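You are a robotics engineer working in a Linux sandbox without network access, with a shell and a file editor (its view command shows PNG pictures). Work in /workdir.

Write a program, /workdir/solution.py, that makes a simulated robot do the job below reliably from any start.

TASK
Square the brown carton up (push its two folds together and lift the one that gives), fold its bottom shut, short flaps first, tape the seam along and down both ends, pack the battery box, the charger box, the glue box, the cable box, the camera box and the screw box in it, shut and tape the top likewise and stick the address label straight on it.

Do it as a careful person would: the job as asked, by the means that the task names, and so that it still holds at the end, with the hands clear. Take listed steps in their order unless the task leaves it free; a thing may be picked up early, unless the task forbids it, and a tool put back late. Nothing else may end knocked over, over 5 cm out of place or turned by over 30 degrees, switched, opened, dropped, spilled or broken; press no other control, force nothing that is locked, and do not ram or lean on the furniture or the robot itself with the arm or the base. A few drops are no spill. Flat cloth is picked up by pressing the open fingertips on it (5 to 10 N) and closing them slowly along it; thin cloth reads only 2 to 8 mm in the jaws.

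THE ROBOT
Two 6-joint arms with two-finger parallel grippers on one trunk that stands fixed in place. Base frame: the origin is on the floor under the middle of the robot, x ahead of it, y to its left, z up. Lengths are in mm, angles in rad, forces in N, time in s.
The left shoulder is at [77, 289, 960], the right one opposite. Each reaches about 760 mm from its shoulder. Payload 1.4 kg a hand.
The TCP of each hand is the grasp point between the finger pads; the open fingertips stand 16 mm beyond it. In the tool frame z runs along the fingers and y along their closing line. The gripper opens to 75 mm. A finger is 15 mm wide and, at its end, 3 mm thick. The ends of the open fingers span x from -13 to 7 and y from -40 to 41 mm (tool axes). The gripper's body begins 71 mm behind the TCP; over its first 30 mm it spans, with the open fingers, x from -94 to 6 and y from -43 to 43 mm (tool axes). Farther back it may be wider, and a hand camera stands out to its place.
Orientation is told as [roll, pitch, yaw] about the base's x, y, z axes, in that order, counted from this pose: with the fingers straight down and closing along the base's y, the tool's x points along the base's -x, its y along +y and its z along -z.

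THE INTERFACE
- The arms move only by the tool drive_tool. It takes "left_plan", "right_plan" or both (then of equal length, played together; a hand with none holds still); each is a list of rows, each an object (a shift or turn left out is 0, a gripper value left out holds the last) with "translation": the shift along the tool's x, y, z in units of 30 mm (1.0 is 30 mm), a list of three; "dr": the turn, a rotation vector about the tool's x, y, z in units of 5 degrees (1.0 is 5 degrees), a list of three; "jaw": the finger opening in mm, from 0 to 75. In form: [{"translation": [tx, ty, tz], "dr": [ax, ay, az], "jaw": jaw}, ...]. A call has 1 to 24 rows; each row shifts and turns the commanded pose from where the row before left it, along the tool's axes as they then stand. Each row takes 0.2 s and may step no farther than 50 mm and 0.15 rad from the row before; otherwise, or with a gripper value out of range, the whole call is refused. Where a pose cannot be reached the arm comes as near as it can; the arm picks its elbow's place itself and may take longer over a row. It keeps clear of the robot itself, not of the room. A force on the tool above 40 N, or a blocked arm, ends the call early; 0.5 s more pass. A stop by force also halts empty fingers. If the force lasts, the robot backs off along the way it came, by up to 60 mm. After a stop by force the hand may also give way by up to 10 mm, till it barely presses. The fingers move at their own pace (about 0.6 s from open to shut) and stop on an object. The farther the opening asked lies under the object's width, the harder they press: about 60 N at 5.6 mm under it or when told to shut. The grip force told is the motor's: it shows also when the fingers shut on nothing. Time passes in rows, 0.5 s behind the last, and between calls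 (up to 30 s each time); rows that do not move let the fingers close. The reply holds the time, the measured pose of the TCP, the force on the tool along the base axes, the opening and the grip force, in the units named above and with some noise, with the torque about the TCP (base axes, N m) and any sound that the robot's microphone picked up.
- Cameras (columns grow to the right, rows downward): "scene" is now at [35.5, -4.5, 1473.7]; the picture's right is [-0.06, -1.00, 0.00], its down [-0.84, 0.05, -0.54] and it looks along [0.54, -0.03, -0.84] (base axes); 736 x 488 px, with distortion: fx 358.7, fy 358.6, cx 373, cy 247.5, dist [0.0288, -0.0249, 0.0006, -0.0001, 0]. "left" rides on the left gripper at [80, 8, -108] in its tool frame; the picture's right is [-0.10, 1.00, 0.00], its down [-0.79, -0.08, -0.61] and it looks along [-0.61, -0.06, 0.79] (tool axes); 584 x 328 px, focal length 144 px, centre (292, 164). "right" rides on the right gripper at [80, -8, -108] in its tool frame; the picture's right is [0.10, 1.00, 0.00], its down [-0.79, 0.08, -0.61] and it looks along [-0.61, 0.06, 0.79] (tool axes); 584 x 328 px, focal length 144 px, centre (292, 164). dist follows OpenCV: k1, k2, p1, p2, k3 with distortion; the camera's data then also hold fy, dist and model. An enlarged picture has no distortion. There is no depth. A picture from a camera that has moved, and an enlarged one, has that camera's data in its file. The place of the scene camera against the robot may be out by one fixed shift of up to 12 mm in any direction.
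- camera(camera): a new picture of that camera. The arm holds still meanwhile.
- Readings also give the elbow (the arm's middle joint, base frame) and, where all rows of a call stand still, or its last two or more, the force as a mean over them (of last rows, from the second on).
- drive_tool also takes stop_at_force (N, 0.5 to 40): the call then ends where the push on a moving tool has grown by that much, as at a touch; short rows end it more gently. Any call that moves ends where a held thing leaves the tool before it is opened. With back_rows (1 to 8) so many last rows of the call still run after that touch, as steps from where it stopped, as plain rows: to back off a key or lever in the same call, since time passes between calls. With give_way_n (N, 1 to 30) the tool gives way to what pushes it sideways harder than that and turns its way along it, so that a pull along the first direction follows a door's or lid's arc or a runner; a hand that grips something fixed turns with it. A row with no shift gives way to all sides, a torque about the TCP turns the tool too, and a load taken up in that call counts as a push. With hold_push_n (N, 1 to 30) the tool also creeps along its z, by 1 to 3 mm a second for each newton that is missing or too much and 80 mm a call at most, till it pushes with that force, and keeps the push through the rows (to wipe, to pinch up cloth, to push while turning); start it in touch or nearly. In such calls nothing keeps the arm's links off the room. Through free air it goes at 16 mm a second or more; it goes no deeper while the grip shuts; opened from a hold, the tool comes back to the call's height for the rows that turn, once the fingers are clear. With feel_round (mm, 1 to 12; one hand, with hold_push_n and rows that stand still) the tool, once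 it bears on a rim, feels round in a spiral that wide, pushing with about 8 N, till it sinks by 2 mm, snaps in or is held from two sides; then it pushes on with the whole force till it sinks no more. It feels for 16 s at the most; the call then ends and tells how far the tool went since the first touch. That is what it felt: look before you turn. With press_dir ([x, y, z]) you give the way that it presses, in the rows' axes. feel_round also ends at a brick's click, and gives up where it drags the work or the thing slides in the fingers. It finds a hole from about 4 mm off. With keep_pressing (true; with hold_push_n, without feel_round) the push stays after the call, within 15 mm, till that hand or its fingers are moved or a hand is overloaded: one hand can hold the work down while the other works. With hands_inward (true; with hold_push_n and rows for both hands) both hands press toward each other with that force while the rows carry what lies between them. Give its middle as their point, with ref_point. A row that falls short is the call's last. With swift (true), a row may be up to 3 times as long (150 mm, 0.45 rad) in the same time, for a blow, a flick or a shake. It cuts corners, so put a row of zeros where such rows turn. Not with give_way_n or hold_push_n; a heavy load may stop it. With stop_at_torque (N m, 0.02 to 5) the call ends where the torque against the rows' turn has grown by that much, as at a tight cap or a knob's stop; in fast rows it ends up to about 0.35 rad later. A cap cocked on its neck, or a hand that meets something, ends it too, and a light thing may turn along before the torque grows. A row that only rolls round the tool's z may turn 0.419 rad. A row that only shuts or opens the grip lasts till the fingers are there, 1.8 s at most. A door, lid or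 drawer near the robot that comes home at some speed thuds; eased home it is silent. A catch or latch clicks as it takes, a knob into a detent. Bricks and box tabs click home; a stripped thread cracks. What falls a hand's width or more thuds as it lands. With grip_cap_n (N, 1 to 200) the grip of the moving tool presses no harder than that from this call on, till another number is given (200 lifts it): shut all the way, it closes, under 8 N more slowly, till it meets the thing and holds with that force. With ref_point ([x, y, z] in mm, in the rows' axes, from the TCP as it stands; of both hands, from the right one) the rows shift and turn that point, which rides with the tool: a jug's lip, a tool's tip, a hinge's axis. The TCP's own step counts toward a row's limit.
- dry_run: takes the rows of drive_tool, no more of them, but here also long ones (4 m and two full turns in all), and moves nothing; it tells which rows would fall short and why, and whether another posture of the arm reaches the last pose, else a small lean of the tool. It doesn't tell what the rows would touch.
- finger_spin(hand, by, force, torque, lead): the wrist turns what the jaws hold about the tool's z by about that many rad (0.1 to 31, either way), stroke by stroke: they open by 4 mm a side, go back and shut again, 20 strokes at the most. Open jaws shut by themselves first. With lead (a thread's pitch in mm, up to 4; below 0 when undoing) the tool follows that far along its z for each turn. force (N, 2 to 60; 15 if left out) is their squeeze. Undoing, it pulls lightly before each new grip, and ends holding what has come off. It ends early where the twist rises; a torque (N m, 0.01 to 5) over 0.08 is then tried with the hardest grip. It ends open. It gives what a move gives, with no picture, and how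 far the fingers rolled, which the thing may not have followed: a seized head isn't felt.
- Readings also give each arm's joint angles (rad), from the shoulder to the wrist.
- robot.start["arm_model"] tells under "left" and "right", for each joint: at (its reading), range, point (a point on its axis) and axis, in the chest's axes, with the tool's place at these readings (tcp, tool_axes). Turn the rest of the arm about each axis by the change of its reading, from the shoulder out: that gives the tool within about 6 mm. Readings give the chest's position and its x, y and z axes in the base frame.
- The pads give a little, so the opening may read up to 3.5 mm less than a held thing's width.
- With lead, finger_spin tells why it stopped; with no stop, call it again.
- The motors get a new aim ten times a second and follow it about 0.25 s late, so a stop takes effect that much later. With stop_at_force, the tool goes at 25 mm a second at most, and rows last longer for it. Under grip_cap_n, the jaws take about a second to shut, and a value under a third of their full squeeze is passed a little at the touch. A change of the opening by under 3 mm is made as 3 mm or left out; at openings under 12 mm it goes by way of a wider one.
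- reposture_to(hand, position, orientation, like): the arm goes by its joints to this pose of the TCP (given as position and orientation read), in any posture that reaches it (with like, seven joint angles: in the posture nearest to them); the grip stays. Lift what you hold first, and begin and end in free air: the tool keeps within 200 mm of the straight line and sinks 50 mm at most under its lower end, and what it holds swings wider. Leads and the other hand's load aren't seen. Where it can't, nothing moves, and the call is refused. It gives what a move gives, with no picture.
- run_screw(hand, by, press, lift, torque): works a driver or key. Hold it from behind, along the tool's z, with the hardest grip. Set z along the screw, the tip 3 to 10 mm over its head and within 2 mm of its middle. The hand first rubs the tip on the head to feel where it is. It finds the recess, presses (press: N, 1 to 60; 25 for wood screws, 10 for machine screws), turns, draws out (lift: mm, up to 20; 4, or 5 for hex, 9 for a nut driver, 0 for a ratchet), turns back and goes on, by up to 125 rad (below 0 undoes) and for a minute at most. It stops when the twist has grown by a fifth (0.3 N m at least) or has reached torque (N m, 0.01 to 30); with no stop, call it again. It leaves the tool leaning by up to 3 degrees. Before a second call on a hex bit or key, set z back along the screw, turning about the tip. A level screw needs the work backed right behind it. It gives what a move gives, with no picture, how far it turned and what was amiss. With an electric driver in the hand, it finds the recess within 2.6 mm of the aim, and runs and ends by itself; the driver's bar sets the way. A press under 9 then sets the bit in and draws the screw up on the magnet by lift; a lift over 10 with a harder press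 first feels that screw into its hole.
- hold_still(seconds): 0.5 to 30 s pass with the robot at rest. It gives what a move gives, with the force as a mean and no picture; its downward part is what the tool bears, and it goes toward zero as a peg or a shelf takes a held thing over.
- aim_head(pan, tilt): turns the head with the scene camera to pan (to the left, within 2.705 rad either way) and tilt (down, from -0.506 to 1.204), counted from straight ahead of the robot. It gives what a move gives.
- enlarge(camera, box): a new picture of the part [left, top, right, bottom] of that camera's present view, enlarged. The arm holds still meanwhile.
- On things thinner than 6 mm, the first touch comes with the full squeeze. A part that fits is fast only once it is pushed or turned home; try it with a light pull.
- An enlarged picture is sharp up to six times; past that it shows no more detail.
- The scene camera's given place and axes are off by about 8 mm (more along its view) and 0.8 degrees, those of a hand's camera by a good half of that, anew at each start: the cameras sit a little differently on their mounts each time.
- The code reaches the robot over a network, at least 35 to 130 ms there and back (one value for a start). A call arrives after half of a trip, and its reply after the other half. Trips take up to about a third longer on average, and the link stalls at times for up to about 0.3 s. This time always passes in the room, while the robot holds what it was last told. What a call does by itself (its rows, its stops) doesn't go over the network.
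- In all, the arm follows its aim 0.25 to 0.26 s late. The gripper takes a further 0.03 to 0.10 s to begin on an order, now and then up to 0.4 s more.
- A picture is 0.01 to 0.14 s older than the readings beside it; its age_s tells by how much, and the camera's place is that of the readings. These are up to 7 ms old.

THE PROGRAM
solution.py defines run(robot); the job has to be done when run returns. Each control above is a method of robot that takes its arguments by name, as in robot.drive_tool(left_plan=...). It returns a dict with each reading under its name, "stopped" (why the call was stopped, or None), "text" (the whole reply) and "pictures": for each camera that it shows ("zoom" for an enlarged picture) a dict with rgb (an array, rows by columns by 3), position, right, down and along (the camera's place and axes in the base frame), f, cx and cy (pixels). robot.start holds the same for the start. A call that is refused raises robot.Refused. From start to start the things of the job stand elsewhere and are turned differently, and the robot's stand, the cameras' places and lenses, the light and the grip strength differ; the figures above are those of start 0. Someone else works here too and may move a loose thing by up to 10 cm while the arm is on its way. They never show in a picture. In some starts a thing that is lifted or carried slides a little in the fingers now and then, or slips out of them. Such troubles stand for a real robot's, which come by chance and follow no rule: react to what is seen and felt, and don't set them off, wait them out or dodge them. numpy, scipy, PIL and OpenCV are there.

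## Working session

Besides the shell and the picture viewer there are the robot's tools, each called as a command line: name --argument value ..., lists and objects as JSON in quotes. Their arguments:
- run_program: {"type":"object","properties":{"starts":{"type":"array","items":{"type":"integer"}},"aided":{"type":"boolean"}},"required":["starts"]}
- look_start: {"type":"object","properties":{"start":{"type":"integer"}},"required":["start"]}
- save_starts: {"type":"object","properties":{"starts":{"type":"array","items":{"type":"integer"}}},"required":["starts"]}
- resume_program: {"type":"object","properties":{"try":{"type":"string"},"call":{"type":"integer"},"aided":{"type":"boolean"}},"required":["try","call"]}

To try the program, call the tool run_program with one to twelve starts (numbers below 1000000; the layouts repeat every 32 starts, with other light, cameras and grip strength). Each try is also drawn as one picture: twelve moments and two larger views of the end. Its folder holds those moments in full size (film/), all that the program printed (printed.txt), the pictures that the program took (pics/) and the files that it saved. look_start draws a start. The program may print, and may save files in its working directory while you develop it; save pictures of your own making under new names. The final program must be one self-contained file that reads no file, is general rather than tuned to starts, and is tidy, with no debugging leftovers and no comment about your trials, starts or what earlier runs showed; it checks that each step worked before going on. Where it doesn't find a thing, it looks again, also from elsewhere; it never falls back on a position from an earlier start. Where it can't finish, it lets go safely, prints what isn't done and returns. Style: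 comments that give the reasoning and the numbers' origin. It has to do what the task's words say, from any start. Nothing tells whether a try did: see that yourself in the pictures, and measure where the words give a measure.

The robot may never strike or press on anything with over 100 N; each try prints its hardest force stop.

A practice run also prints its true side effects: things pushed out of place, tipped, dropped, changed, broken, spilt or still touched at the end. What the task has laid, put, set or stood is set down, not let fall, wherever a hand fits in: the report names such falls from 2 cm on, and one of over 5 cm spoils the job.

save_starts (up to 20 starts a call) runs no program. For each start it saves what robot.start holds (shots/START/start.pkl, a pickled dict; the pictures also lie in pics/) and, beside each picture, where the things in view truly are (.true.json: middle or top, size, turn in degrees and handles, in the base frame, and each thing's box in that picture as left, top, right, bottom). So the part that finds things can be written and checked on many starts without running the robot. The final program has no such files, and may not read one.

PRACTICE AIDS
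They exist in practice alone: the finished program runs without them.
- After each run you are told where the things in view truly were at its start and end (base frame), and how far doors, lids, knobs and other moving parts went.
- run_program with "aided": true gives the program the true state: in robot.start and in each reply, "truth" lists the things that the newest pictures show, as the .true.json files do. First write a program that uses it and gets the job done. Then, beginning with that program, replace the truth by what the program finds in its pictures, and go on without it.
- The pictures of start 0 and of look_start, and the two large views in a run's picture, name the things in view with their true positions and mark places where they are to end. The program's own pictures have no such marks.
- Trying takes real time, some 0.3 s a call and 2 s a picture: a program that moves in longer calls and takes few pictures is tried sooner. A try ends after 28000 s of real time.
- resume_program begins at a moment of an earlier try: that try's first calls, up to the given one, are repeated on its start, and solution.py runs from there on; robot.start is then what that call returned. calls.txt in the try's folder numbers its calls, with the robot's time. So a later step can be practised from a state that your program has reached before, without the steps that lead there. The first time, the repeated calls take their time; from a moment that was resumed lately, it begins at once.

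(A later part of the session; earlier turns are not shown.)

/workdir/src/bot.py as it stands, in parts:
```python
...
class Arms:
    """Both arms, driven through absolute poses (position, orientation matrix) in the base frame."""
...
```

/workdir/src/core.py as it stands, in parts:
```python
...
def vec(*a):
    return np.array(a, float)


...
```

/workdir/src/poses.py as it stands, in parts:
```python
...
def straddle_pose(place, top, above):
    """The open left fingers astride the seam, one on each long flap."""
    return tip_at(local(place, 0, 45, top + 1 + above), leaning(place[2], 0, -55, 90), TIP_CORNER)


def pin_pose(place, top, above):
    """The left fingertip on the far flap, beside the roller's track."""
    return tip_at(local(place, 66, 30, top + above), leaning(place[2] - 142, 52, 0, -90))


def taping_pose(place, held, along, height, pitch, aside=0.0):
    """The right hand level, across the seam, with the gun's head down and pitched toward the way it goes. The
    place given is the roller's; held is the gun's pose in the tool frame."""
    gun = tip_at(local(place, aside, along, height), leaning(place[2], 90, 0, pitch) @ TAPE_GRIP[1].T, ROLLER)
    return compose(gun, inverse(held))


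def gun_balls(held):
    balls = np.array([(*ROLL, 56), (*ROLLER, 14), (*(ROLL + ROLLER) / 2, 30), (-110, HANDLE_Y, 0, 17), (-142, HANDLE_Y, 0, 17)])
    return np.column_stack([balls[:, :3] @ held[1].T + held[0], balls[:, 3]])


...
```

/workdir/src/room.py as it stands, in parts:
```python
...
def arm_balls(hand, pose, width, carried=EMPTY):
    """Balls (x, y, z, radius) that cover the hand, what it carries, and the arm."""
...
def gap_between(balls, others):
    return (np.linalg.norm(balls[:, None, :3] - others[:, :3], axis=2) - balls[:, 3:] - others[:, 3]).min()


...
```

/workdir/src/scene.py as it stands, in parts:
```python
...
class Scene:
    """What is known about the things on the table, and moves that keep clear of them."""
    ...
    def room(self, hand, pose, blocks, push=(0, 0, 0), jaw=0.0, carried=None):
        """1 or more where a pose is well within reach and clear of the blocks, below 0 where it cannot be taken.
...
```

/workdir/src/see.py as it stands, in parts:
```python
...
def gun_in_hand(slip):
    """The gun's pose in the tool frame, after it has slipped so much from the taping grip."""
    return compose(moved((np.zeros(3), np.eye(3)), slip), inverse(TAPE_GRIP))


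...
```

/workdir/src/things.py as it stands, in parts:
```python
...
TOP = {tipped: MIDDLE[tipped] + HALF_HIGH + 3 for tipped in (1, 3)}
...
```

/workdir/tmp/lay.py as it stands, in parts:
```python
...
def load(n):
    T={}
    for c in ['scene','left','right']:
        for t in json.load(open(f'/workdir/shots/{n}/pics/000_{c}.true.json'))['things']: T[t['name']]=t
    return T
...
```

```bash
cd /workdir && sed -n 330,630p src/job.py
```

```text
    def fold(self, pose_of, normal_of, angles, force, most):
        """Both fingertips follow their flaps; each pushes the harder the more its flap lags."""
        arms, forces = self.arms, both(lambda hand: force)
        for last, angle in zip(angles, angles[1:]):
            for via in ((last + angle) / 2, angle, angle):
                arms.follow(both(lambda hand: [pose_of(hand, via), pose_of(hand, angle)]), step=9,
                            push=both(lambda hand: forces[hand] * normal_of(hand, angle)))
                lags = both(lambda hand: arms.lag(hand) @ normal_of(hand, angle))
                forces = both(lambda hand: np.clip(forces[hand] + 0.2 * lags[hand], 1, most))
                if max(lags.values()) < 8 or min(forces[hand] for hand in HANDS if lags[hand] >= 8) == most:
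                    break

    def come_to_flaps(self, pose_of, normal_of, angle):
        for hand in HANDS:
            self.scene.go(hand, shifted(pose_of(hand, angle, 18), 35 * Z), jaw=0)
        self.arms.together(lambda hand: pose_of(hand, angle, 18), step=12)
        self.arms.settle(*HANDS, within=2.5, tries=2)
        self.arms.together(lambda hand: pose_of(hand, angle), lambda hand: 2 * normal_of(hand, angle), step=6)

    def fold_short_flaps(self):
        """They stay shut only after they have been bent far in and held there."""
        self.check_carton()
        self.move_to(self.plan.tipping if self.tipped == 1 else self.plan.packing)
        arms, place, top, entries = self.arms, self.carton[:3], TOP[self.tipped], self.flaps(short=True)

        def pose_of(hand, angle, off=3.0):
            return short_flap_pose(hand, place, top, angle, off)

        def normal_of(hand, angle):
            return turn(Z, place[2]) @ vec(0, -SIDE[hand] * cos(angle), -sin(angle))

        first = min(0, *self.carton[entries])
        self.come_to_flaps(pose_of, normal_of, first)
        self.fold(pose_of, normal_of, (first, 20, 40, 60, 90, 120, 140, 155), 3, 4)
        arms.hold(4)
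        arms.follow(both(lambda hand: [pose_of(hand, angle) for angle in (130, 100, 70, 50)]), push=both(lambda hand: 0 * Z), step=10)
        arms.together(lambda hand: shifted(arms.goal(hand), 75 * Z - 30 * normal_of(hand, 0)), step=20)
        self.expect(entries, 88)
        self.check_carton()

    def crease_long_flaps(self):
        """Held shut for a while, they spring back to about 53 degrees: near enough for one hand to shut both."""
        self.check_carton()
        self.move_to(self.plan.tipping if self.tipped == 1 else self.plan.packing)
        arms, place, top, entries = self.arms, self.carton[:3], TOP[self.tipped], self.flaps(short=False)

        def pose_of(hand, angle, off=3.0):
            return long_flap_pose(hand, place, top, angle, off)

        def normal_of(hand, angle):
            return turn(Z, place[2]) @ vec(SIDE[hand] * cos(angle), 0, -sin(angle))

        first = min(self.carton[entries]) - 3
        self.come_to_flaps(pose_of, normal_of, first)
        self.fold(pose_of, normal_of, np.linspace(first, 90, 7), 5, 11)
        arms.together(lambda hand: pose_of(hand, 90), lambda hand: -9 * Z, rows=2)
        arms.hold(7)
        away = both(lambda hand: turn(Z, place[2]) @ Y * SIDE[hand])
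        arms.follow(both(lambda hand: [pose_of(hand, 70), pose_of(hand, 45), shifted(pose_of(hand, 45), 20 * away[hand] + 25 * Z),
                                       shifted(pose_of(hand, 45), 150 * away[hand] + 25 * Z)]), push=both(lambda hand: 0 * Z), step=12)
        self.expect(entries, 53)
        self.check_carton()
        if min(self.carton[entries]) < 42:
            raise Failed("a long flap springs back too far")

    # ---- tape

    def see_gun_in_hand(self):
        if not self.holds("right"):
            raise Failed("the tape gun was lost")
        views = [self.scene.look("right"), self.scene.look_closer("slip")]
        if not self.scene.locate("slip", views, (3, 1, 3, 2, 6, 3), play=15):
            raise Failed("the tape gun does not sit in the hand as it should")
        held = gun_in_hand(self.world["slip"])
        self.note_grip("right", "gun", inverse(held))
        self.arms.arm["right"].point = held[0] + held[1] @ ROLLER
        return held

    def shut_long_flaps(self, place, top):
        """The open left fingers come down astride the seam and close in as the flaps go down."""
        arms = self.arms
        arms.arm["left"].point = TIP_CORNER
        self.scene.go("left", straddle_pose(place, top, 75), jaw=75)
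        arms.settle("left", within=2, tries=2)
        arms.line("left", straddle_pose(place, top, 44), step=10, jaw=68)
        for above, jaw, push in ((32, 58, (0, 0, -5)), (18, 48, (0, 0, -9)), (0, 42, (0, -2.5, -11))):
            arms.line("left", straddle_pose(place, top, above), push=turn(Z, place[2]) @ push, step=6, jaw=jaw, rows=2)
        if arms.lag("left")[2] < -12:
            raise Failed("the long flaps do not go down")

    def lay_tape(self):
        """Up the far right end wall, along the seam and down the other end, never leaving the card: tape holds only
        where the roller has pressed it, and is cut as soon as it is pulled off the card. The soft hold lets the
        carton slide a little, so both edges are found by feel."""
        arms, scene, place, top = self.arms, self.scene, self.carton[:3], TOP[self.tipped]
        K, held, aside = turn(Z, place[2]), inverse(self.held["right"][1]), 0.0

        def roll(along, height, pitch, push=(0, 0), step=7):
            nonlocal aside
            arms.line("right", taping_pose(place, held, along, height, pitch, aside), push=K @ vec(0, *push), step=step, swing=4)
            if not self.holds("right"):
                raise Failed("the tape gun was lost")
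            off, along, height = K.T @ (arms.spot("right") - vec(*place[:2], 0))
            aside = np.clip(aside - 0.5 * off, -14, 14)
            return along, height

        scene.go("right", taping_pose(place, held, -190, top - 20, 25))
        self.shut_long_flaps(place, top)
        roll(-160, top - 55, 25, step=15)
        held = self.see_gun_in_hand()
        roll(-150, top - 55, 25)
        arms.settle("right", within=3)
        arms.heard = ""
        wall, _ = roll(-135, top - 55, 25, (4, 0))
        wall, _ = roll(wall, top - 55, 25, (4, 0))
        wall, _ = roll(wall, top - 12, 25, (4, 1))
        for up in range(-6, 24, 4):
            along, _ = roll(wall, top + up, 25, (4, 1))
            if along > wall + 10:
                break
        _, height = roll(along + 8, top + 12, 22, (1, -4))
        for along in (70, 105):
            _, height = roll(wall + along, height, 20, (1, -6))
        # The tape now holds the flaps; the left hand makes way and holds the carton by the far flap.
        arms.shift("left", 40 * Z, push=0 * Z, step=10)
        arms.arm["left"].point = TIP
        scene.go("left", pin_pose(place, top, 40), jaw=0, but=["carton"])
        arms.line("left", pin_pose(place, top, 0), push=-11 * Z, step=6)
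        for along, pitch in ((140, 10), (175, 0), (205, -25), (235, -50)):
            _, height = roll(wall + along, height, pitch, (1, -6))
        for beyond in range(245, 285, 4):
            along, lower = roll(wall + beyond, height, -55, (1, -4))
            if lower < height - 8:
                break
        along, _ = roll(along, lower - 5, -58, (-4, -1))
        along, _ = roll(along, top - 30, -58, (-4, -1))
        for down in (1, 3, 4):
            along, height = roll(along, top - 55, -58, (-4, -down))
            if height < top - 48:
                break
        roll(along + 25, top - 55, -45)
        roll(along + 42, top - 58, -25)
        roll(along + 42, top + 55, -25, step=12)
        arms.shift("left", vec(0, 30, 40), push=0 * Z, step=12)
        self.expect(np.r_[self.flaps(short=True), self.flaps(short=False)], 90)

    def tape(self):
        self.check_carton()
        if self.holds("right") and distance(self.carton, self.plan.taping) > 30:
            self.park("gun")
        if not self.holds("right"):
            self.move_to(self.plan.taping)
            self.world["slip"] = np.zeros(6)
            self.fetch("gun")
            self.check_carton()
        self.lay_tape()
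        self.scene.rest("left")
        self.put("right", self.world["gun"])
        self.check_carton()

    # ---- packing

    def pack(self, name):
        arms, scene = self.arms, self.scene
        if not self.holds("left"):
            self.check_carton()
            self.move_to(self.plan.packing)
        self.fetch(name)
        place, grasp = self.carton[:3], self.held["left"][1]
        entry = best_of((entry_pose(place, lean) for lean in (12, 18, 24, 30)), lambda pose: scene.room("left", pose, []))[0]
        inside = packing_pose(place, name, grasp)
        scene.go("left", entry)
        arms.settle("left", within=3, tries=2)
        arms.line("left", blend(entry, inside, 0.8), step=15)
        self.lower("left", inside)
        self.packed.add(name)
        arms.grip("left", arms.width("left") + 9, grip_cap_n=200)
        arms.line("left", blend(inside, entry, 0.2), step=8)
        arms.line("left", entry, step=20)

    # ---- label

    def take_label(self):
        arms, scene, plan = self.arms, self.scene, self.plan
        self.check_carton()
        if not scene.locate("label", [scene.look_closer("label")], (8, 8, 3)):
            scene.find("label")
        if plan.labelling_needs(self.carton[:3])[1] < 0.5:
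            self.move_to(plan.choose(places_near(self.carton, range(325, 461, 15), range(-20, -261, -20), range(0, 61, 15)), plan.labelling_needs))
        place, grasp = self.world["label"], plan.label_grasp(self.carton)[0]
        scene.go("left", label_pose(place, -95, LABEL_HEIGHT + 10, *grasp), jaw=26)
        arms.line("left", label_pose(place, -75, LABEL_HEIGHT, *grasp), step=12)
        arms.settle("left")
        arms.line("left", label_pose(place, LABEL_GRIP, LABEL_HEIGHT, *grasp), step=6)
        arms.settle("left", tries=2)
        arms.grip("left", 0)
        self.held["left"] = "label", grasp[0]
        arms.follow({"left": [label_pose(place, LABEL_GRIP - back, LABEL_HEIGHT + up, *grasp) for back, up in ((10, 8), (30, 25), (60, 60), (100, 150))]}, step=7)
        # It hangs on from the fingertips, sagging a little.
        arms.arm["left"].carried = np.array([(0, 0.2 * grasp[0] / 90 * z, 16 + z, 38) for z in (30, 70)])

    def stick_label(self):
        arms, scene = self.arms, self.scene
        if not self.holds("left"):
            self.take_label()
        top, spot, roll = TOP[3], label_spot(self.carton), self.held["left"][1]
        scene.go("left", label_pose(spot, -11, top + 110, roll))
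        arms.line("left", label_pose(spot, -11, top + 88, roll))
        arms.settle("left")
        arms.follow({"left": [label_pose(spot, along, top + up, roll) for along, up in ((-11, 70), (-21, 55), (-31, 35), (-39, 15), (-42, 5))]}, step=6)
        arms.arm["left"].carried = EMPTY

        def dab(along, across, then=lambda: None):
            arms.line("right", dab_pose(spot, along, across, 12), step=15)
            arms.line("right", dab_pose(spot, along, across), push=-4 * Z, step=4)
            then()
            arms.line("right", dab_pose(spot, along, across, 12), push=0 * Z, step=6)

        def let_go():
            arms.grip("left", 14)
            arms.line("left", label_pose(spot, -85, top + 8, roll), step=5)
            self.forget("left")

        scene.go("right", dab_pose(spot, 42, 0, 40), jaw=0)
        dab(42, 0, let_go)
        arms.line("left", label_pose(spot, -130, top + 50, roll))
        scene.rest("left")
        for along, across in ((0, 0), (-42, 22), (-42, -22), (42, -22), (42, 22)):
            dab(along, across)
        arms.shift("right", 40 * Z)
        self.check_carton()
        self.world["label"] = np.r_[spot, top]
        if not scene.locate("label", [scene.look_closer("carton")]):
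            raise Failed("the label is not on the carton")

    def return_gun(self):
        for _ in range(4):
            self.refind("gun")
            if self.holds("right"):
                self.put("right", self.gun_home)
            # Well within the 50 mm and 30 degrees that are allowed.
            if np.linalg.norm((self.world["gun"] - self.gun_home)[:2]) < 25 and abs(wrap(self.world["gun"][2] - self.gun_home[2])) < 15:
                return
            blocks = self.scene.blocks("gun")
            self.take("gun", best_of(grasps_for("gun"), lambda grasp: min(self.plan.grasp_room("gun", state, grasp, blocks)
                                                                         for state in (self.world["gun"], self.gun_home)))[0])
        raise Failed("the tape gun could not be put back")

    # ---- the whole

    def steps(self):
        closing = lambda end: [(f"fold the short {end} flaps", self.fold_short_flaps), (f"fold the long {end} flaps", self.crease_long_flaps),
                               (f"tape the {end}", self.tape)]
        return [("look round", self.look_round), ("make room", self.make_room), ("square the carton up", self.square_up),
                ("turn its bottom up", lambda: self.tip_till(1)), *closing("bottom"), ("stand it upright", lambda: self.tip_till(3)),
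                *((f"pack the {name} box", functools.partial(self.pack, name)) for name in BOXES),
                *closing("top"), ("stick the label on", self.stick_label), ("put the tape gun back", self.return_gun),
                ("clear the hands", self.scene.rest)]

    def back_off(self):
        """Stop pushing, then draw the hands back along their fingers and up."""
        arms = self.arms
        arms.together(arms.pose, lambda hand: 0 * Z, rows=3)
        for hand in HANDS:
            if not self.holds(hand):
                self.forget(hand)
            p, R = arms.goal(hand)
            away = best_of(((p - back * R[:, 2] + up * Z, R) for back, up in ((35, 35), (0, 45), (40, 0), (0, 0))),
                           lambda pose: 1 + self.scene.room(hand, pose, []))[0]
            arms.line(hand, away, step=12)

    def attempt(self, name, step):
        """Each step begins by looking, so after a mishap it can simply be begun again."""
        for _ in range(3):
            try:
                step()
                return True
            except (Failed, self.robot.Refused) as trouble:
                print(f"{name}: {trouble}")
            try:
                self.back_off()
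            except (Failed, self.robot.Refused) as trouble:
                print(f"backing off: {trouble}")
        return False


def run(robot):
    job = Job(robot)
    steps = job.steps()
    for k, (name, step) in enumerate(steps):
        if not job.attempt(name, step):
            print("Not done:", "; ".join(name for name, _ in steps[k:]))
            return
    print("The parcel is packed, taped and labelled.")
```

```bash
cd /workdir && cat tmp/kin.py && cat tmp/q2.py && cat tmp/q5.py && cat tmp/ed.py tmp/v2.py && cat tmp/x_flap.py && cat tmp/kin.txt | head -60
```

```text
"""kinematic mock of the whole job: kin.py [-v] N.."""
exec(open('/workdir/tmp/v2.py').read())
import copy,traceback
from scipy.spatial.transform import Rotation as Rot
VERB='-v' in sys.argv
class Mock:
    class Refused(Exception): pass
    def __init__(s,n):
        s.start=pickle.load(open(f'/workdir/shots/{n%32}/start.pkl','rb'))
        s.r=dict(s.start);s.n=0;s.rows=0;s.pics=0;s.worst={}
        s.P={h:read_pose(s.start,h) for h in HANDS}
    def note(s,key,val):
        k=(s.step,key)
        if val<s.worst.get(k,(1e9,))[0]: s.worst[k]=(val,s.where())
    def where(s):
        return '>'.join(f.name for f in traceback.extract_stack() if f.name in vars(Job) and f.name not in('attempt','__init__'))
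    def drive_tool(s,left_plan=None,right_plan=None,**k):
        s.n+=1;r=dict(s.r);job=s.job;s.rows+=len(left_plan or right_plan)
        for h,pl in (('left',left_plan),('right',right_plan)):
            if not pl: continue
            assert len(pl)<=24
            p,R=s.P[h]
            for i,row in enumerate(pl):
                t=np.array(row.get('translation',[0,0,0]))*30;d=np.radians(np.array(row.get('dr',[0,0,0]))*5)
                assert np.linalg.norm(t)<=50 and np.linalg.norm(d)<=.15,(t,d)
                p=p+R@t;R=R@from_rotvec(d)
                if 'jaw' in row:
                    r[h+'_width']=row['jaw']
                    fr=[f for f in sys._current_frames().values()][0]
                    while fr and fr.f_code.co_name!='take': fr=fr.f_back
                    if row['jaw']==0 and fr and hand_for(fr.f_locals['name'])==h: r[h+'_width']=fr.f_locals['width']-2
                s.note(h+' reach',reach(h,p,R)*100)
                s.note(h+' stand',gap(arm_balls(h,(p,R),0),STAND))
            s.P[h]=(p,R)
            a=job.arms.arm[h];q=joints_for(h,p,R)
            q=a.q
            pp,RR=pose_for(h,q)
            r[h+'_joint angles']=list(np.insert(q,2,0))
            r[h+'_position']=list(pp);r[h+'_orientation']=list(Rot.from_matrix(RR@DOWN.T).as_euler('xyz'))
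        s.r=r;return r
    def hold_still(s,seconds): s.rows+=seconds*5;return s.r
def mock_job(n,W):
    rob=Mock(n);rob.step='';job=Job(rob);rob.job=job;sc=job.scene
    def pic(*a,**k): rob.pics+=1
    def survey():
        sc.rest();job.world.update(copy.deepcopy({k:v for k,v in W.items() if k not in ERRORS}));sc.on_table={'carton','gun','label',*BOXES};sc.feeder=job.world['label'][:3]
        for hand in HANDS:
            mirror=vec(SIDE[hand],1,SIDE[hand],SIDE[hand])
            for (x,y,z),lean in SURVEY: sc.go(hand,tip_at(vec(x,y if hand=='left' else -y-80,z),leaning(*mirror*lean)))
            sc.rest(hand)
    sc.survey=survey;sc.look=sc.look_closer=sc.aim=sc.see_carton=pic;sc.locate=lambda *a,**k:True
    play=job.arms.play
    def checked(paths,**k):
        A=job.arms;wh=rob.where()
        for i in range(len(next(iter(paths.values())))):
            B={h:arm_balls(h,paths[h][i] if h in paths else A.goal(h),A.width(h),A.arm[h].carried) for h in HANDS}
            rob.note('arms',gap_between(*(np.delete(B[h],range(len(B[h])-9-len(A.arm[h].carried),len(B[h])-9),0) for h in HANDS))-25)
            for h in paths:
                if 'take_label' not in wh: rob.note(h+' fixtures',gap(B[h],sc.fixtures()))
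                for name in sc.on_table-{'carton','label'}:
                    if not wh.endswith('take') and not wh.endswith('put'): rob.note(h+' '+name,gap(B[h],[sc.block_of(name)]))
                if 'carton' in sc.on_table and sys._getframe(1).f_code.co_name=='go' and not sys._getframe(1).f_locals['but']: rob.note(h+' carton',gap(B[h],[sc.block_of('carton')]))
        play(paths,**k)
    job.arms.play=checked
    for nm in ('put','slide_flat','carry'):
        def wrapf(f,nm):
            def g(*a):
                if VERB: print('    ',nm,*([job.held[a[0]][0],job.world[job.held[a[0]][0]],'->',a[1]] if nm=='put' else a if nm=='slide_flat' else ()))
                rob.counts[nm]=rob.counts.get(nm,0)+1
                return f(*a)
            return g
        setattr(job,nm,wrapf(getattr(job,nm),nm))
    rob.counts={}
    return rob,job
def picture(job,tag):
    im=np.full((230,400,3),255,np.uint8);px=lambda p:(int((600-p[1])/3.5),int((900-p[0])/3.5))
    (near,right),(far,left)=job.world['table'];cv2.rectangle(im,px((near,right)),px((far,left)),(180,180,180))
    if job.plan is not None:
        for b in job.plan.keep_out: cv2.circle(im,px(b),max(1,int(b[3]/3.5)),(220,240,255),-1)
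    for m,K,h in job.scene.blocks():
        cv2.polylines(im,[cv2.convexHull(np.array([px(m+K@((2*c-1)*h)) for c in CORNERS]))],True,(200,0,0))
    cv2.putText(im,tag,(5,20),0,.6,(0,0,255),2);return im
def go(n):
    W=pickle.load(open('/workdir/tmp/worlds.pkl','rb'))[n];rob,job=mock_job(n,W);t0=time.time();out=[];ims=[];times=[]
    for name,step in job.steps():
        rob.step=name;t1=time.time()
        if VERB: print(name)
        try: step()
        except Failed as e: out.append(f'  FAILED {name}: {e} in '+'>'.join(f.name for f in traceback.extract_tb(e.__traceback__)));break
        finally:
            if name in('look round','make room'): ims.append(picture(job,str(n)))
            if time.time()-t1>12: times.append(f'{name} {time.time()-t1:.0f}s')
    p=job.plan
    head=f'{n}: near {p.near:.0f} tip {p.tipping} tape {p.taping} pack {p.packing} sq {p.squaring} {rob.counts} calls {rob.n} pics {rob.pics} T {rob.rows*.2+rob.n*.6:.0f} cpu {time.time()-t0:.0f} {times}'
    low={}
    for (st,key),(v,wh) in rob.worst.items():
        if v<(1 if 'reach' in key else -2) and v<low.get((key,wh),(99,))[0]: low[key,wh]=(v,st)
    out+=[f'  {key} {v:.0f} {wh} ({st})' for (key,wh),(v,st) in low.items()]
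    return '\n'.join([head]+out),np.hstack(ims) if len(ims)==2 else np.hstack(ims*2)
if __name__=='__main__':
    import multiprocessing as mp
    N=[int(a) for a in sys.argv[1:] if a.isdigit()] or list(pickle.load(open('/workdir/tmp/worlds.pkl','rb')));ims=[]
    for text,im in (mp.Pool(2).imap(go,N) if len(N)>1 else map(go,N)): print(text,flush=True);ims.append(im)
    ims+=[ims[0]*0]*(len(ims)%2);cv2.imwrite('/workdir/tmp/t.png',np.vstack([np.hstack(ims[i:i+2]) for i in range(0,len(ims),2)]))
src=open('tmp/rf.py').read().split("if __name__")[0];exec(src)
np.set_printoptions(precision=0,suppress=True,linewidth=200)
held=gun_in_hand(np.zeros(6))
for tag,place,als in (('062 bad',(422,-72,42.5),(153,)),('064 bad',(399.7,-77.5,40.4),(163,)),('065 ok',(396.7,-77.9,41.8),(155,)),('055 ok',(417,-80,42),(154,)),('19',(351,-124,42),(160,))):
  L=arm_balls('left',pin_pose(place,930,0),0)
  L=np.vstack([L,(80,289,960,50)])
  for z in (905,875):
    pose=taping_pose(place,held,als[0],z,-58)
    R=arm_balls('right',pose,22,gun_balls(held))
    D=np.linalg.norm(R[:,None,:3]-L[:,:3],axis=2)-R[:,3:]-L[:,3]
    n=len(FINGER_BALLS)*2+len(BODY_BALLS)
    for name,sl in (('hand',slice(0,n)),('gun',slice(n,n+4)),('arm',slice(n+4,None))):
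        i,j=np.unravel_index(D[sl].argmin(),D[sl].shape);print(tag,z,name,round(D[sl].min()),R[sl][i],L[j],end=' | ')
    print()
exec(open('tmp/v2.py').read())
np.set_printoptions(precision=0,suppress=True,linewidth=200)
def walls(place):
    K=turn(Z,place[2]);h=(MIDDLE[3]+51+86-TABLE)/2
    return [(local(place,s*87,0,TABLE+h),K,vec(2,124,h)) for s in(-1,1)]+[(local(place,0,s*122,TABLE+h-2),K,vec(89,2,h-2)) for s in(-1,1)]
def grasp(name,f,off):
    return tip_at(vec(off,0,max(BOXES[name][2]-15,5+10*abs(sin(f)))),leaning(0,f,0))
def marks(place,name,f,off,lean=None):
    if lean is not None: LANES[name]=(*LANES[name][:2],lean)
    pose=packing_pose(place,name,grasp(name,f,off));b=arm_balls('left',pose,BOXES[name][1]+12)[14:]
    return [gap(b,[w]) for w in walls(place)],reach('left',*pose)
for place in ((370,-35,0),(400,-5,0),(355,-50,0)):
  for f,off in ((0,8),(5,10),(8,14),(10,16),(10,20)):
    print(place,f,off,*(f"{n[:3]} {np.array(m)} {r:.1f}" for n in BOXES for m,r in [marks(place,n,f,off)]))
def sub(f,a,b,n=1):
    s=open(f'/workdir/src/{f}.py').read();assert s.count(a)==n,(f,a,s.count(a));open(f'/workdir/src/{f}.py','w').write(s.replace(a,b))
def between(f,a,b,new):
    s=open(f'/workdir/src/{f}.py').read();i=s.index(a);j=s.index(b,i+1);open(f'/workdir/src/{f}.py','w').write(s[:i]+new+s[j:])
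import pickle,time,sys
sys.path.insert(0,'/workdir/tmp')
from lay import load
for f in 'core bot things see find room poses scene plan job'.split(): exec(compile(open(f'/workdir/src/{f}.py').read(),f'/workdir/src/{f}.py','exec'))
np.set_printoptions(precision=1,suppress=True,linewidth=200)
def true_world(T):
    true={b:vec(*T[b+' box']['centre'][:2],T[b+' box']['yaw']) for b in BOXES if b+' box' in T}
    t=T['brown carton inside'];yaw=t['yaw']+90;o=vec(*t['top'])+45*turn(Z,yaw)@X;true['carton']=vec(o[0],o[1],wrap(yaw),2,*[0]*9)
    t=T['address label'];true['label']=vec(*t['centre'][:2],t['yaw']+90,815)
    if 'red tape gun' in T: t=T['red tape gun'];true['gun']=vec(*t['centre'][:2],t['yaw'])
    return true
def blank():
    w={k:np.zeros(len(v)) for k,v in ERRORS.items()}
    w.update({name: np.zeros(3) for name in ("gun", *BOXES)}, slip=np.zeros(6),label=vec(0, 0, 0, LABEL_HEIGHT), carton=vec(0, 0, 0, 2, *[0] * 9))
    return w
def draw(view,names,world,s=1):
    im=cv2.resize(view.rgb[:,:,::-1].astype(np.uint8),None,fx=s,fy=s,interpolation=cv2.INTER_CUBIC)
    for n in names:
        for p in view.outline(view.shape(n,world),world)[1]:
            if np.isfinite(p).all(): cv2.circle(im,(int(p[0]*s),int(p[1]*s)),1,(255,0,255),-1)
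    return im
STOP_AFTER='tape the bottom'
_ctf=Job.come_to_flaps
def come_to_flaps(self,*a):
    _ctf(self,*a);self.scene.look('right');WATCH[:]=[watch_carton]
Job.come_to_flaps=come_to_flaps
_cc=Job.check_carton
def check_carton(self,*a):
    WATCH[:]=[];_cc(self,*a)
Job.check_carton=check_carton
_sg=Job.see_gun_in_hand
def see_gun_in_hand(self):
    r=_sg(self);self.scene.look('scene');WATCH[:]=[watch_roller];return r
Job.see_gun_in_hand=see_gun_in_hand
0: near 294 tip [400. -50.   0.] tape [400. -80.  42.] pack [370. -35.   0.] sq [ 470. -140.    0.] {'put': 3} calls 53 pics 6 T 125 cpu 4 []
  FAILED make room: the cable lies out of reach in go>make_room>park
1: near 336 tip [415. -35.   0.] tape [415. -80.  42.] pack [400.  -5.   0.] sq [ 515. -100.    0.] {'put': 8, 'slide_flat': 1, 'carry': 8} calls 574 pics 81 T 1224 cpu 22 []
2: near 339 tip [415. -35.   0.] tape [415. -80.  42.] pack [400.  -5.   0.] sq [ 515. -100.    0.] {'put': 8, 'slide_flat': 1, 'carry': 8} calls 574 pics 81 T 1225 cpu 22 []
3: near 216 tip [400. -50.   0.] tape [400. -80.  42.] pack [370. -35.   0.] sq [ 455. -240.   -8.] {'put': 12, 'slide_flat': 1, 'carry': 3} calls 273 pics 44 T 561 cpu 34 ['tape the bottom 20s']
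  FAILED tape the bottom: the gun could not be picked up in go>tape>fetch
  right reach 0 make_room>park>take (make room)
  right reach 0 tape>fetch>park>take (tape the bottom)
4: near 282 tip [400. -50.   0.] tape [400. -80.  42.] pack [370. -35.   0.] sq [455. -80.   8.] {'put': 8, 'slide_flat': 2, 'carry': 8} calls 586 pics 82 T 1251 cpu 24 []
5: near 237 tip [385. -50.   0.] tape [400. -80.  42.] pack [370. -35.   0.] sq [ 440. -260.   -8.] {'put': 10, 'slide_flat': 1, 'carry': 9} calls 612 pics 88 T 1282 cpu 42 ['stick the label on 15s']
  right gun -12 square_up>square_once (square the carton up)
  right reach 0 square_up>square_once (square the carton up)
  right reach -1 tape>put (tape the top)
6: near 240 tip [400. -50.   0.] tape [400. -80.  42.] pack [370. -35.   0.] sq [470. -60.  -8.] {'put': 7, 'slide_flat': 1, 'carry': 8} calls 562 pics 79 T 1189 cpu 22 []
7: near 339 tip [415. -35.   0.] tape [415. -80.  42.] pack [400.  -5.   0.] sq [515. -80.   0.] {'put': 7, 'slide_flat': 1, 'carry': 8} calls 561 pics 79 T 1199 cpu 22 []
8: near 291 tip [400. -50.   0.] tape [400. -80.  42.] pack [370. -35.   0.] sq [ 496.4 -172.    -9. ] {'put': 7, 'carry': 8} calls 550 pics 78 T 1173 cpu 22 []
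9: near 210 tip [400. -50.   0.] tape [400. -80.  42.] pack [370. -35.   0.] sq [ 470. -120.    0.] {'put': 6, 'slide_flat': 1, 'carry': 8} calls 548 pics 77 T 1170 cpu 23 []
10: near 249 tip [385. -50.   0.] tape [400. -80.  42.] pack [370. -35.   0.] sq [ 440. -260.   -8.] {'put': 12, 'slide_flat': 1, 'carry': 3} calls 273 pics 44 T 563 cpu 39 ['tape the bottom 25s']
  FAILED tape the bottom: the gun could not be picked up in go>tape>fetch
  right gun -12 square_up>square_once (square the carton up)
  right reach 0 square_up>square_once (square the carton up)
11: near 246 tip [400. -50.   0.] tape [400. -80.  42.] pack [370. -35.   0.] sq [ 470. -160.    0.] {'put': 6, 'slide_flat': 1, 'carry': 8} calls 553 pics 77 T 1195 cpu 23 []
12: near 189 tip [385. -50.   0.] tape [400. -80.  42.] pack [370. -35.   0.] sq [ 470. -160.   -8.] {'put': 8, 'slide_flat': 1, 'carry': 8} calls 572 pics 81 T 1208 cpu 23 []
13: near 240 tip [385. -50.   0.] tape [400. -80.  42.] pack [370. -35.   0.] sq [ 440. -260.   -8.] {'put': 5} calls 71 pics 9 T 148 cpu 7 []
  FAILED make room: the right hand cannot reach [ 240. -775.  824.] in go>make_room>park>g>put>go
14: near 183 tip [340.  -5.   0.] tape [400. -80.  42.] pack [340.  -5.   0.] sq [ 455. -220.   -8.] {'put': 9, 'slide_flat': 1, 'carry': 8} calls 578 pics 83 T 1230 cpu 40 ['stick the label on 16s']
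15: near 336 tip [415. -35.   0.] tape [415. -80.  42.] pack [400.  -5.   0.] sq [ 515. -200.   -8.] {} calls 20 pics 0 T 68 cpu 3 []
  FAILED make room: the cable lies out of reach in go>make_room>park
16: near 336 tip [415. -35.   0.] tape [415. -80.  42.] pack [400.  -5.   0.] sq [515. -80.   0.] {'put': 7, 'slide_flat': 1, 'carry': 8} calls 561 pics 79 T 1199 cpu 22 []
17: near 285 tip [400. -50.   0.] tape [400. -80.  42.] pack [370. -35.   0.] sq [ 521.5 -121.6  -15. ] {'put': 7, 'carry': 8} calls 550 pics 78 T 1168 cpu 22 []
18: near 204 tip [355. -50.   0.] tape [400. -80.  42.] pack [355. -50.   0.] sq [ 455. -240.   -8.] {'put': 6} calls 83 pics 11 T 169 cpu 8 []
  FAILED make room: the right hand cannot reach [ 507. -775.  824.] in go>make_room>park>g>put>go
19: near 234 tip [400. -50.   0.] tape [400. -80.  42.] pack [370. -35.   0.] sq [470. -60.   0.] {'put': 6, 'slide_flat': 1, 'carry': 8} calls 551 pics 77 T 1176 cpu 22 []
20: near 246 tip [400. -50.   0.] tape [400. -80.  42.] pack [370. -35.   0.] sq [440. -60.   8.] {'put': 10, 'slide_flat': 3, 'carry': 9} calls 637 pics 90 T 1345 cpu 34 []
  left stand -6 square_up>square_once>hold_ledge (square the carton up)
21: near 195 tip [355. -50.   0.] tape [400. -80.  42.] pack [355. -50.   0.] sq [ 455. -220.   -8.] {'put': 7, 'slide_flat': 1, 'carry': 8} calls 564 pics 79 T 1209 cpu 36 ['stick the label on 15s']
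22: near 249 tip [400. -50.   0.] tape [400. -80.  42.] pack [370. -35.   0.] sq [470. -80.   8.] {'put': 6, 'slide_flat': 1, 'carry': 8} calls 549 pics 77 T 1175 cpu 21 []
23: near 258 tip [400. -50.   0.] tape [400. -80.  42.] pack [370. -35.   0.] sq [ 455. -240.   -8.] {'put': 12, 'slide_flat': 2, 'carry': 3} calls 285 pics 45 T 579 cpu 40 ['tape the bottom 25s']
  FAILED tape the bottom: the gun could not be picked up in go>tape>fetch
24: near 249 tip [385. -50.   0.] tape [400. -80.  42.] pack [370. -35.   0.] sq [ 455. -220.   -8.] {'put': 9, 'slide_flat': 1, 'carry': 8} calls 587 pics 83 T 1242 cpu 25 []
25: near 282 tip [400. -50.   0.] tape [400. -80.  42.] pack [370. -35.   0.] sq [ 485. -120.    0.] {'put': 8, 'slide_flat': 1, 'carry': 8} calls 572 pics 81 T 1209 cpu 22 []
26: near 195 tip [340. -50.   0.] tape [400. -80.  42.] pack [340. -50.   0.] sq [ 455. -180.   -8.] {'put': 7, 'slide_flat': 1, 'carry': 7} calls 549 pics 76 T 1180 cpu 24 []
27: near 189 tip [400. -50.   0.] tape [400. -80.  42.] pack [370. -35.   0.] sq [ 470. -120.    0.] {'put': 7, 'slide_flat': 1, 'carry': 8} calls 562 pics 79 T 1199 cpu 23 []
28: near 255 tip [400. -50.   0.] tape [400. -80.  42.] pack [370. -35.   0.] sq [ 470. -120.    0.] {} calls 20 pics 0 T 69 cpu 3 []
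  FAILED make room: the charger lies out of reach in go>make_room>park
29: near 195 tip [370. -50.   0.] tape [400. -80.  42.] pack [355. -50.   0.] sq [ 455. -180.   -8.] {'put': 5, 'slide_flat': 1, 'carry': 9} calls 555 pics 78 T 1193 cpu 39 ['stick the label on 17s']
30: near 207 tip [400. -50.   0.] tape [400. -80.  42.] pack [370. -35.   0.] sq [ 470. -120.    0.] {'put': 1} calls 31 pics 2 T 88 cpu 4 []
  FAILED make room: the left hand cannot reach [560. -26. 820.] in go>make_room>park>take>go
31: near 237 tip [385. -50.   0.] tape [400. -80.  42.] pack [370. -35.   0.] sq [ 455. -180.   -8.] {} calls 20 pics 0 T 69 cpu 4 []
  FAILED make room: the charger lies out of reach in go>make_room>park
```

View /workdir/start0/pics/000_scene.png

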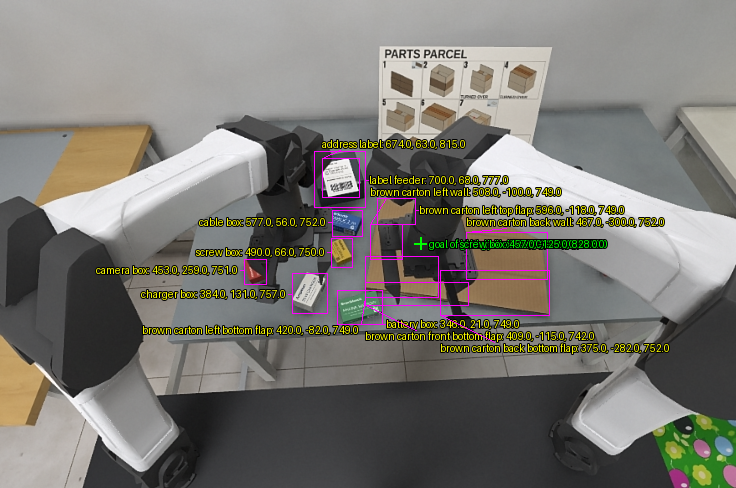

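```bash
cd /workdir && sed -i 's/n+4/n+5/g' tmp/q2.py && python3 tmp/q2.py; cat > tmp/q6.py <<'E'
exec(open('tmp/v2.py').read())
np.set_printoptions(precision=0,suppress=True,linewidth=200)
held=gun_in_hand(np.zeros(6));G=gun_balls(held)
class R0: start=pickle.load(open('shots/0/start.pkl','rb'))
A=Arms(R0);S=Scene(R0,A)
def marks(place):
    out=[]
    m=9;ml=9;ba=bg=999
    for tipped,top in TOP.items():
        for along,up,pitch in ((-165,-55,25),(-130,12,25),(135,10,-55),(160,-54,-58),(205,-58,-25),(205,55,-25)):
            m=min(m,S.room('right',taping_pose(place,held,along,top+up,pitch),[],carried=G))
        for p in (straddle_pose(place,top,0),pin_pose(place,top,0)): ml=min(ml,S.room('left',p,[],(0,0,-13)))
        L=arm_balls('left',pin_pose(place,top,0),0)
        for along,up,pitch in ((155,10,-55),(160,-25,-58),(160,-54,-58),(205,-58,-25),(205,55,-25)):
            pose=taping_pose(place,held,along,top+up,pitch)
            ba=min(ba,gap_between(L,arm_balls('right',pose,22)))
            bg=min(bg,gap_between(L,np.column_stack([G[:,:3]@pose[1].T+pose[0],G[:,3]])))
    return f'{m:4.1f},{ml:4.1f},{ba:3.0f},{bg:3.0f}'
for yaw in (30,35,42,50):
    print('yaw',yaw)
    for x in (370,385,400,415,430,445):
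        print(x,' | '.join(marks(vec(x,y,yaw)) for y in (-65,-80,-95,-110,-125,-140,-155)))
E
python3 tmp/q6.py
```

```text
062 bad 905 hand 37 [ 225.  160. 1051.    4.] [ 217.  241. 1092.   50.] | 062 bad 905 gun -6 [ 167.  206. 1083.   17.] [ 217.  241. 1092.   50.] | 062 bad 905 arm 127 [  69.   67. 1060.   40.] [ 171.  258. 1048.   50.] | 
062 bad 875 hand 53 [ 138.  156. 1020.    8.] [ 171.  258. 1048.   50.] | 062 bad 875 gun -14 [ 167.  206. 1053.   17.] [ 171.  258. 1048.   50.] | 062 bad 875 arm 128 [  69.   67. 1030.   40.] [ 171.  258. 1048.   50.] | 
064 bad 905 hand 31 [ 205.  169. 1051.    4.] [ 209.  239. 1099.   50.] | 064 bad 905 gun -15 [ 149.  217. 1083.   17.] [ 165.  257. 1053.   50.] | 064 bad 905 arm 122 [  46.   82. 1060.   40.] [ 165.  257. 1053.   50.] | 
064 bad 875 hand 43 [ 169.  170. 1006.    6.] [ 165.  257. 1053.   50.] | 064 bad 875 gun -24 [ 149.  217. 1053.   17.] [ 165.  257. 1053.   50.] | 064 bad 875 arm 119 [  46.   82. 1030.   40.] [ 122.  275. 1006.   50.] | 
065 ok 905 hand 46 [ 202.  158. 1051.    4.] [ 202.  241. 1106.   50.] | 065 ok 905 gun -5 [ 144.  205. 1083.   17.] [ 161.  258. 1057.   50.] | 065 ok 905 arm 134 [  44.   67. 1060.   40.] [ 161.  258. 1057.   50.] | 
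065 ok 875 hand 57 [ 166.  158. 1006.    6.] [ 161.  258. 1057.   50.] | 065 ok 875 gun -11 [ 144.  205. 1053.   17.] [ 161.  258. 1057.   50.] | 065 ok 875 arm 133 [  44.   67. 1030.   40.] [ 120.  275. 1009.   50.] | 
055 ok 905 hand 40 [ 222.  155. 1051.    4.] [ 215.  238. 1093.   50.] | 055 ok 905 gun -3 [ 164.  201. 1083.   17.] [ 215.  238. 1093.   50.] | 055 ok 905 arm 131 [  65.   63. 1060.   40.] [ 170.  256. 1049.   50.] | 
055 ok 875 hand 56 [ 186.  154. 1006.    6.] [ 170.  256. 1049.   50.] | 055 ok 875 gun -11 [ 164.  201. 1053.   17.] [ 170.  256. 1049.   50.] | 055 ok 875 arm 131 [  65.   63. 1030.   40.] [ 170.  256. 1049.   50.] | 
19 905 hand 79 [ 143.  125. 1031.    4.] [ 143.  252. 1068.   50.] | 19 905 gun 32 [ 205.   38. 1011.   56.] [ 313.   57. 1009.   22.] | 19 905 arm 183 [  -5.   23. 1060.   40.] [ 143.  252. 1068.   50.] | 
19 875 hand 90 [ 143.  125. 1001.    4.] [ 143.  252. 1068.   50.] | 19 875 gun 35 [205.  38. 981.  56.] [ 313.   57. 1009.   22.] | 19 875 arm 184 [  -5.   23. 1030.   40.] [ 110.  271. 1014.   50.] | 
yaw 30
370  0.0, 3.0,-33,-52 |  0.0, 2.8,-24,-51 |  0.0, 2.4,-15,-48 |  0.0, 1.8, -6,-40 |  0.0, 1.2,  3,-31 |  0.0,-0.1,  7,-24 |  0.0,-1.3, 11,-16
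385  0.2, 1.3,-33,-41 |  0.2, 0.8,-24,-41 |  0.2,-0.2,-19,-44 |  0.2,-1.2,-17,-43 |  0.2,-2.8,-12,-37 |  0.2,-10.0, 21,-29 |  0.2,-10.0, 22,-19
400  1.0,-2.5,-50,-43 |  1.0,-10.5,-37,-47 |  1.0,-10.1,-34,-47 |  1.0,-9.6,-15,-44 |  1.0,-10.0,  4,-37 |  1.0,-10.0,  5,-27 |  1.0,-10.0,107, 23
415  2.0,-10.6,-46,-48 |  2.0,-10.7,-38,-42 |  2.0,-10.0,107, 23 |  2.0,-10.0,107, 23 |  2.0,-10.0,107, 23 |  2.0,-10.0,107, 23 |  2.0,-10.0,107, 23
430  3.1,-10.4,-25,-29 |  3.1,-10.0,107, 23 |  3.1,-10.0,107, 23 |  3.1,-10.0,107, 23 |  2.8,-10.0,107, 23 |  2.4,-10.0,107, 23 |  2.0,-10.0,107, 23
445  4.1,-10.0,107, 23 |  4.1,-10.0,107, 23 |  3.7,-10.0,107, 23 |  3.3,-10.0,107, 23 |  2.9,-10.0,107, 23 |  2.5,-10.0,107, 23 |  2.1,-10.0,107, 23
yaw 35
370  0.0, 2.5, -3,-51 |  0.0, 2.6,  4,-44 |  0.0, 2.7, 12,-34 |  0.0, 2.8, 20,-23 |  0.0, 2.9, 29,-12 |  0.0, 3.0, 37, -1 |  0.0, 3.1, 44,  9
385  0.0, 3.6,-10,-56 |  0.0, 3.7, -2,-47 |  0.0, 3.8,  6,-36 |  0.0, 3.4, 15,-25 |  0.0, 2.9, 24,-14 |  0.0, 2.3, 31, -2 |  0.0, 1.6, 35,  5
400  0.3, 2.8,-16,-51 |  0.3, 2.5, -6,-43 |  0.3, 2.0,  3,-33 |  0.3, 1.5, 13,-23 |  0.3, 0.9, 18,-14 |  0.3,-0.4, 22, -7 |  0.3,-1.7, 28,  1
415  1.1, 0.7,-16,-43 |  1.1,-0.2,-11,-41 |  1.1,-0.9, -7,-35 |  1.1,-1.9, -1,-27 |  1.1,-10.0, 31,-18 |  1.1,-10.0, 33, -9 |  1.1,-10.0, 33, -3
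430  2.2,-10.0,-33,-47 |  2.2,-9.6,-21,-44 |  2.2,-10.0, 10,-38 |  2.2,-10.0, 13,-28 |  2.0,-10.0, 14,-21 |  1.6,-10.0,107, 23 |  1.2,-10.0,107, 23
445  3.3,-10.0,-17,-41 |  3.2,-10.0,107, 23 |  2.8,-10.0,107, 23 |  2.4,-10.0,107, 23 |  2.0,-10.0,107, 23 |  1.6,-10.0,107, 23 |  1.2,-10.0,107, 23
yaw 42
370  0.0, 1.2, 35,-11 |  0.0, 1.3, 43,  0 | -0.3, 1.4, 52, 10 | -0.5, 1.5, 60, 20 | -0.5, 1.6, 68, 23 | -0.5, 1.7, 77, 23 | -0.5, 1.8, 85, 23
385  0.0, 2.2, 30,-16 |  0.0, 2.3, 38, -6 |  0.0, 2.5, 46,  4 |  0.0, 2.6, 55, 15 |  0.0, 2.7, 63, 23 |  0.0, 2.8, 72, 23 |  0.0, 2.9, 80, 23
400  0.0, 3.3, 24,-22 |  0.0, 3.4, 32,-11 |  0.0, 3.5, 41, -0 |  0.0, 3.7, 50, 11 |  0.0, 3.8, 58, 22 |  0.0, 3.8, 67, 23 |  0.0, 3.9, 72, 23
415  0.3, 4.3, 19,-26 |  0.3, 4.3, 27,-15 |  0.3, 4.3, 36, -3 |  0.3, 4.3, 45,  8 |  0.3, 3.8, 53, 18 |  0.3, 3.4, 59, 23 |  0.0, 2.8, 64, 23
430  1.2, 3.7, 14,-27 |  1.2, 3.4, 24,-16 |  1.2, 3.1, 33, -4 |  1.2, 2.7, 39,  6 |  0.8, 2.2, 45, 14 |  0.4, 1.6, 49, 21 |  0.0, 0.8, 54, 23
445  2.2, 1.9, 12,-24 |  2.0, 1.5, 20,-13 |  1.6, 1.1, 25, -5 |  1.3, 0.5, 30,  1 |  0.9,-0.7, 36,  9 |  0.5,-1.9, 43, 18 |  0.1,-10.0, 65, 23
yaw 50
370 -1.9,-0.1, 72, 23 | -1.9, 0.0, 83, 23 | -1.9, 0.1, 91, 23 | -1.9, 0.2, 98, 23 | -1.9, 0.3,104, 23 | -1.9, 0.4,107, 23 | -1.2, 0.5,107, 23
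385 -0.7, 1.0, 71, 23 | -0.7, 1.1, 81, 23 | -0.7, 1.2, 88, 23 | -0.7, 1.3, 95, 23 | -0.7, 1.4,101, 23 | -0.9, 1.5,107, 23 | -1.3, 1.6,107, 23
400  0.0, 2.0, 68, 23 |  0.0, 2.2, 77, 23 |  0.0, 2.3, 85, 23 | -0.1, 2.4, 92, 23 | -0.5, 2.5, 98, 23 | -0.9, 2.6,105, 23 | -1.4, 2.6,107, 23
415  0.0, 3.1, 64, 23 |  0.0, 3.2, 73, 23 |  0.0, 3.3, 82, 23 | -0.1, 3.4, 89, 23 | -0.5, 3.5, 96, 23 | -1.0, 3.6,101, 23 | -1.4, 3.7,106, 23
430  0.5, 4.2, 60, 20 |  0.5, 4.3, 69, 23 |  0.3, 4.3, 78, 23 | -0.1, 4.3, 87, 23 | -0.6, 4.3, 92, 23 | -1.0, 4.3, 97, 23 | -1.5, 4.3,103, 23
445  1.1, 4.3, 56, 17 |  0.7, 4.3, 65, 23 |  0.3, 4.3, 74, 23 | -0.1, 4.3, 83, 23 | -0.6, 4.3, 89, 23 | -1.0, 4.3, 94, 23 | -1.5, 4.2, 98, 23
```

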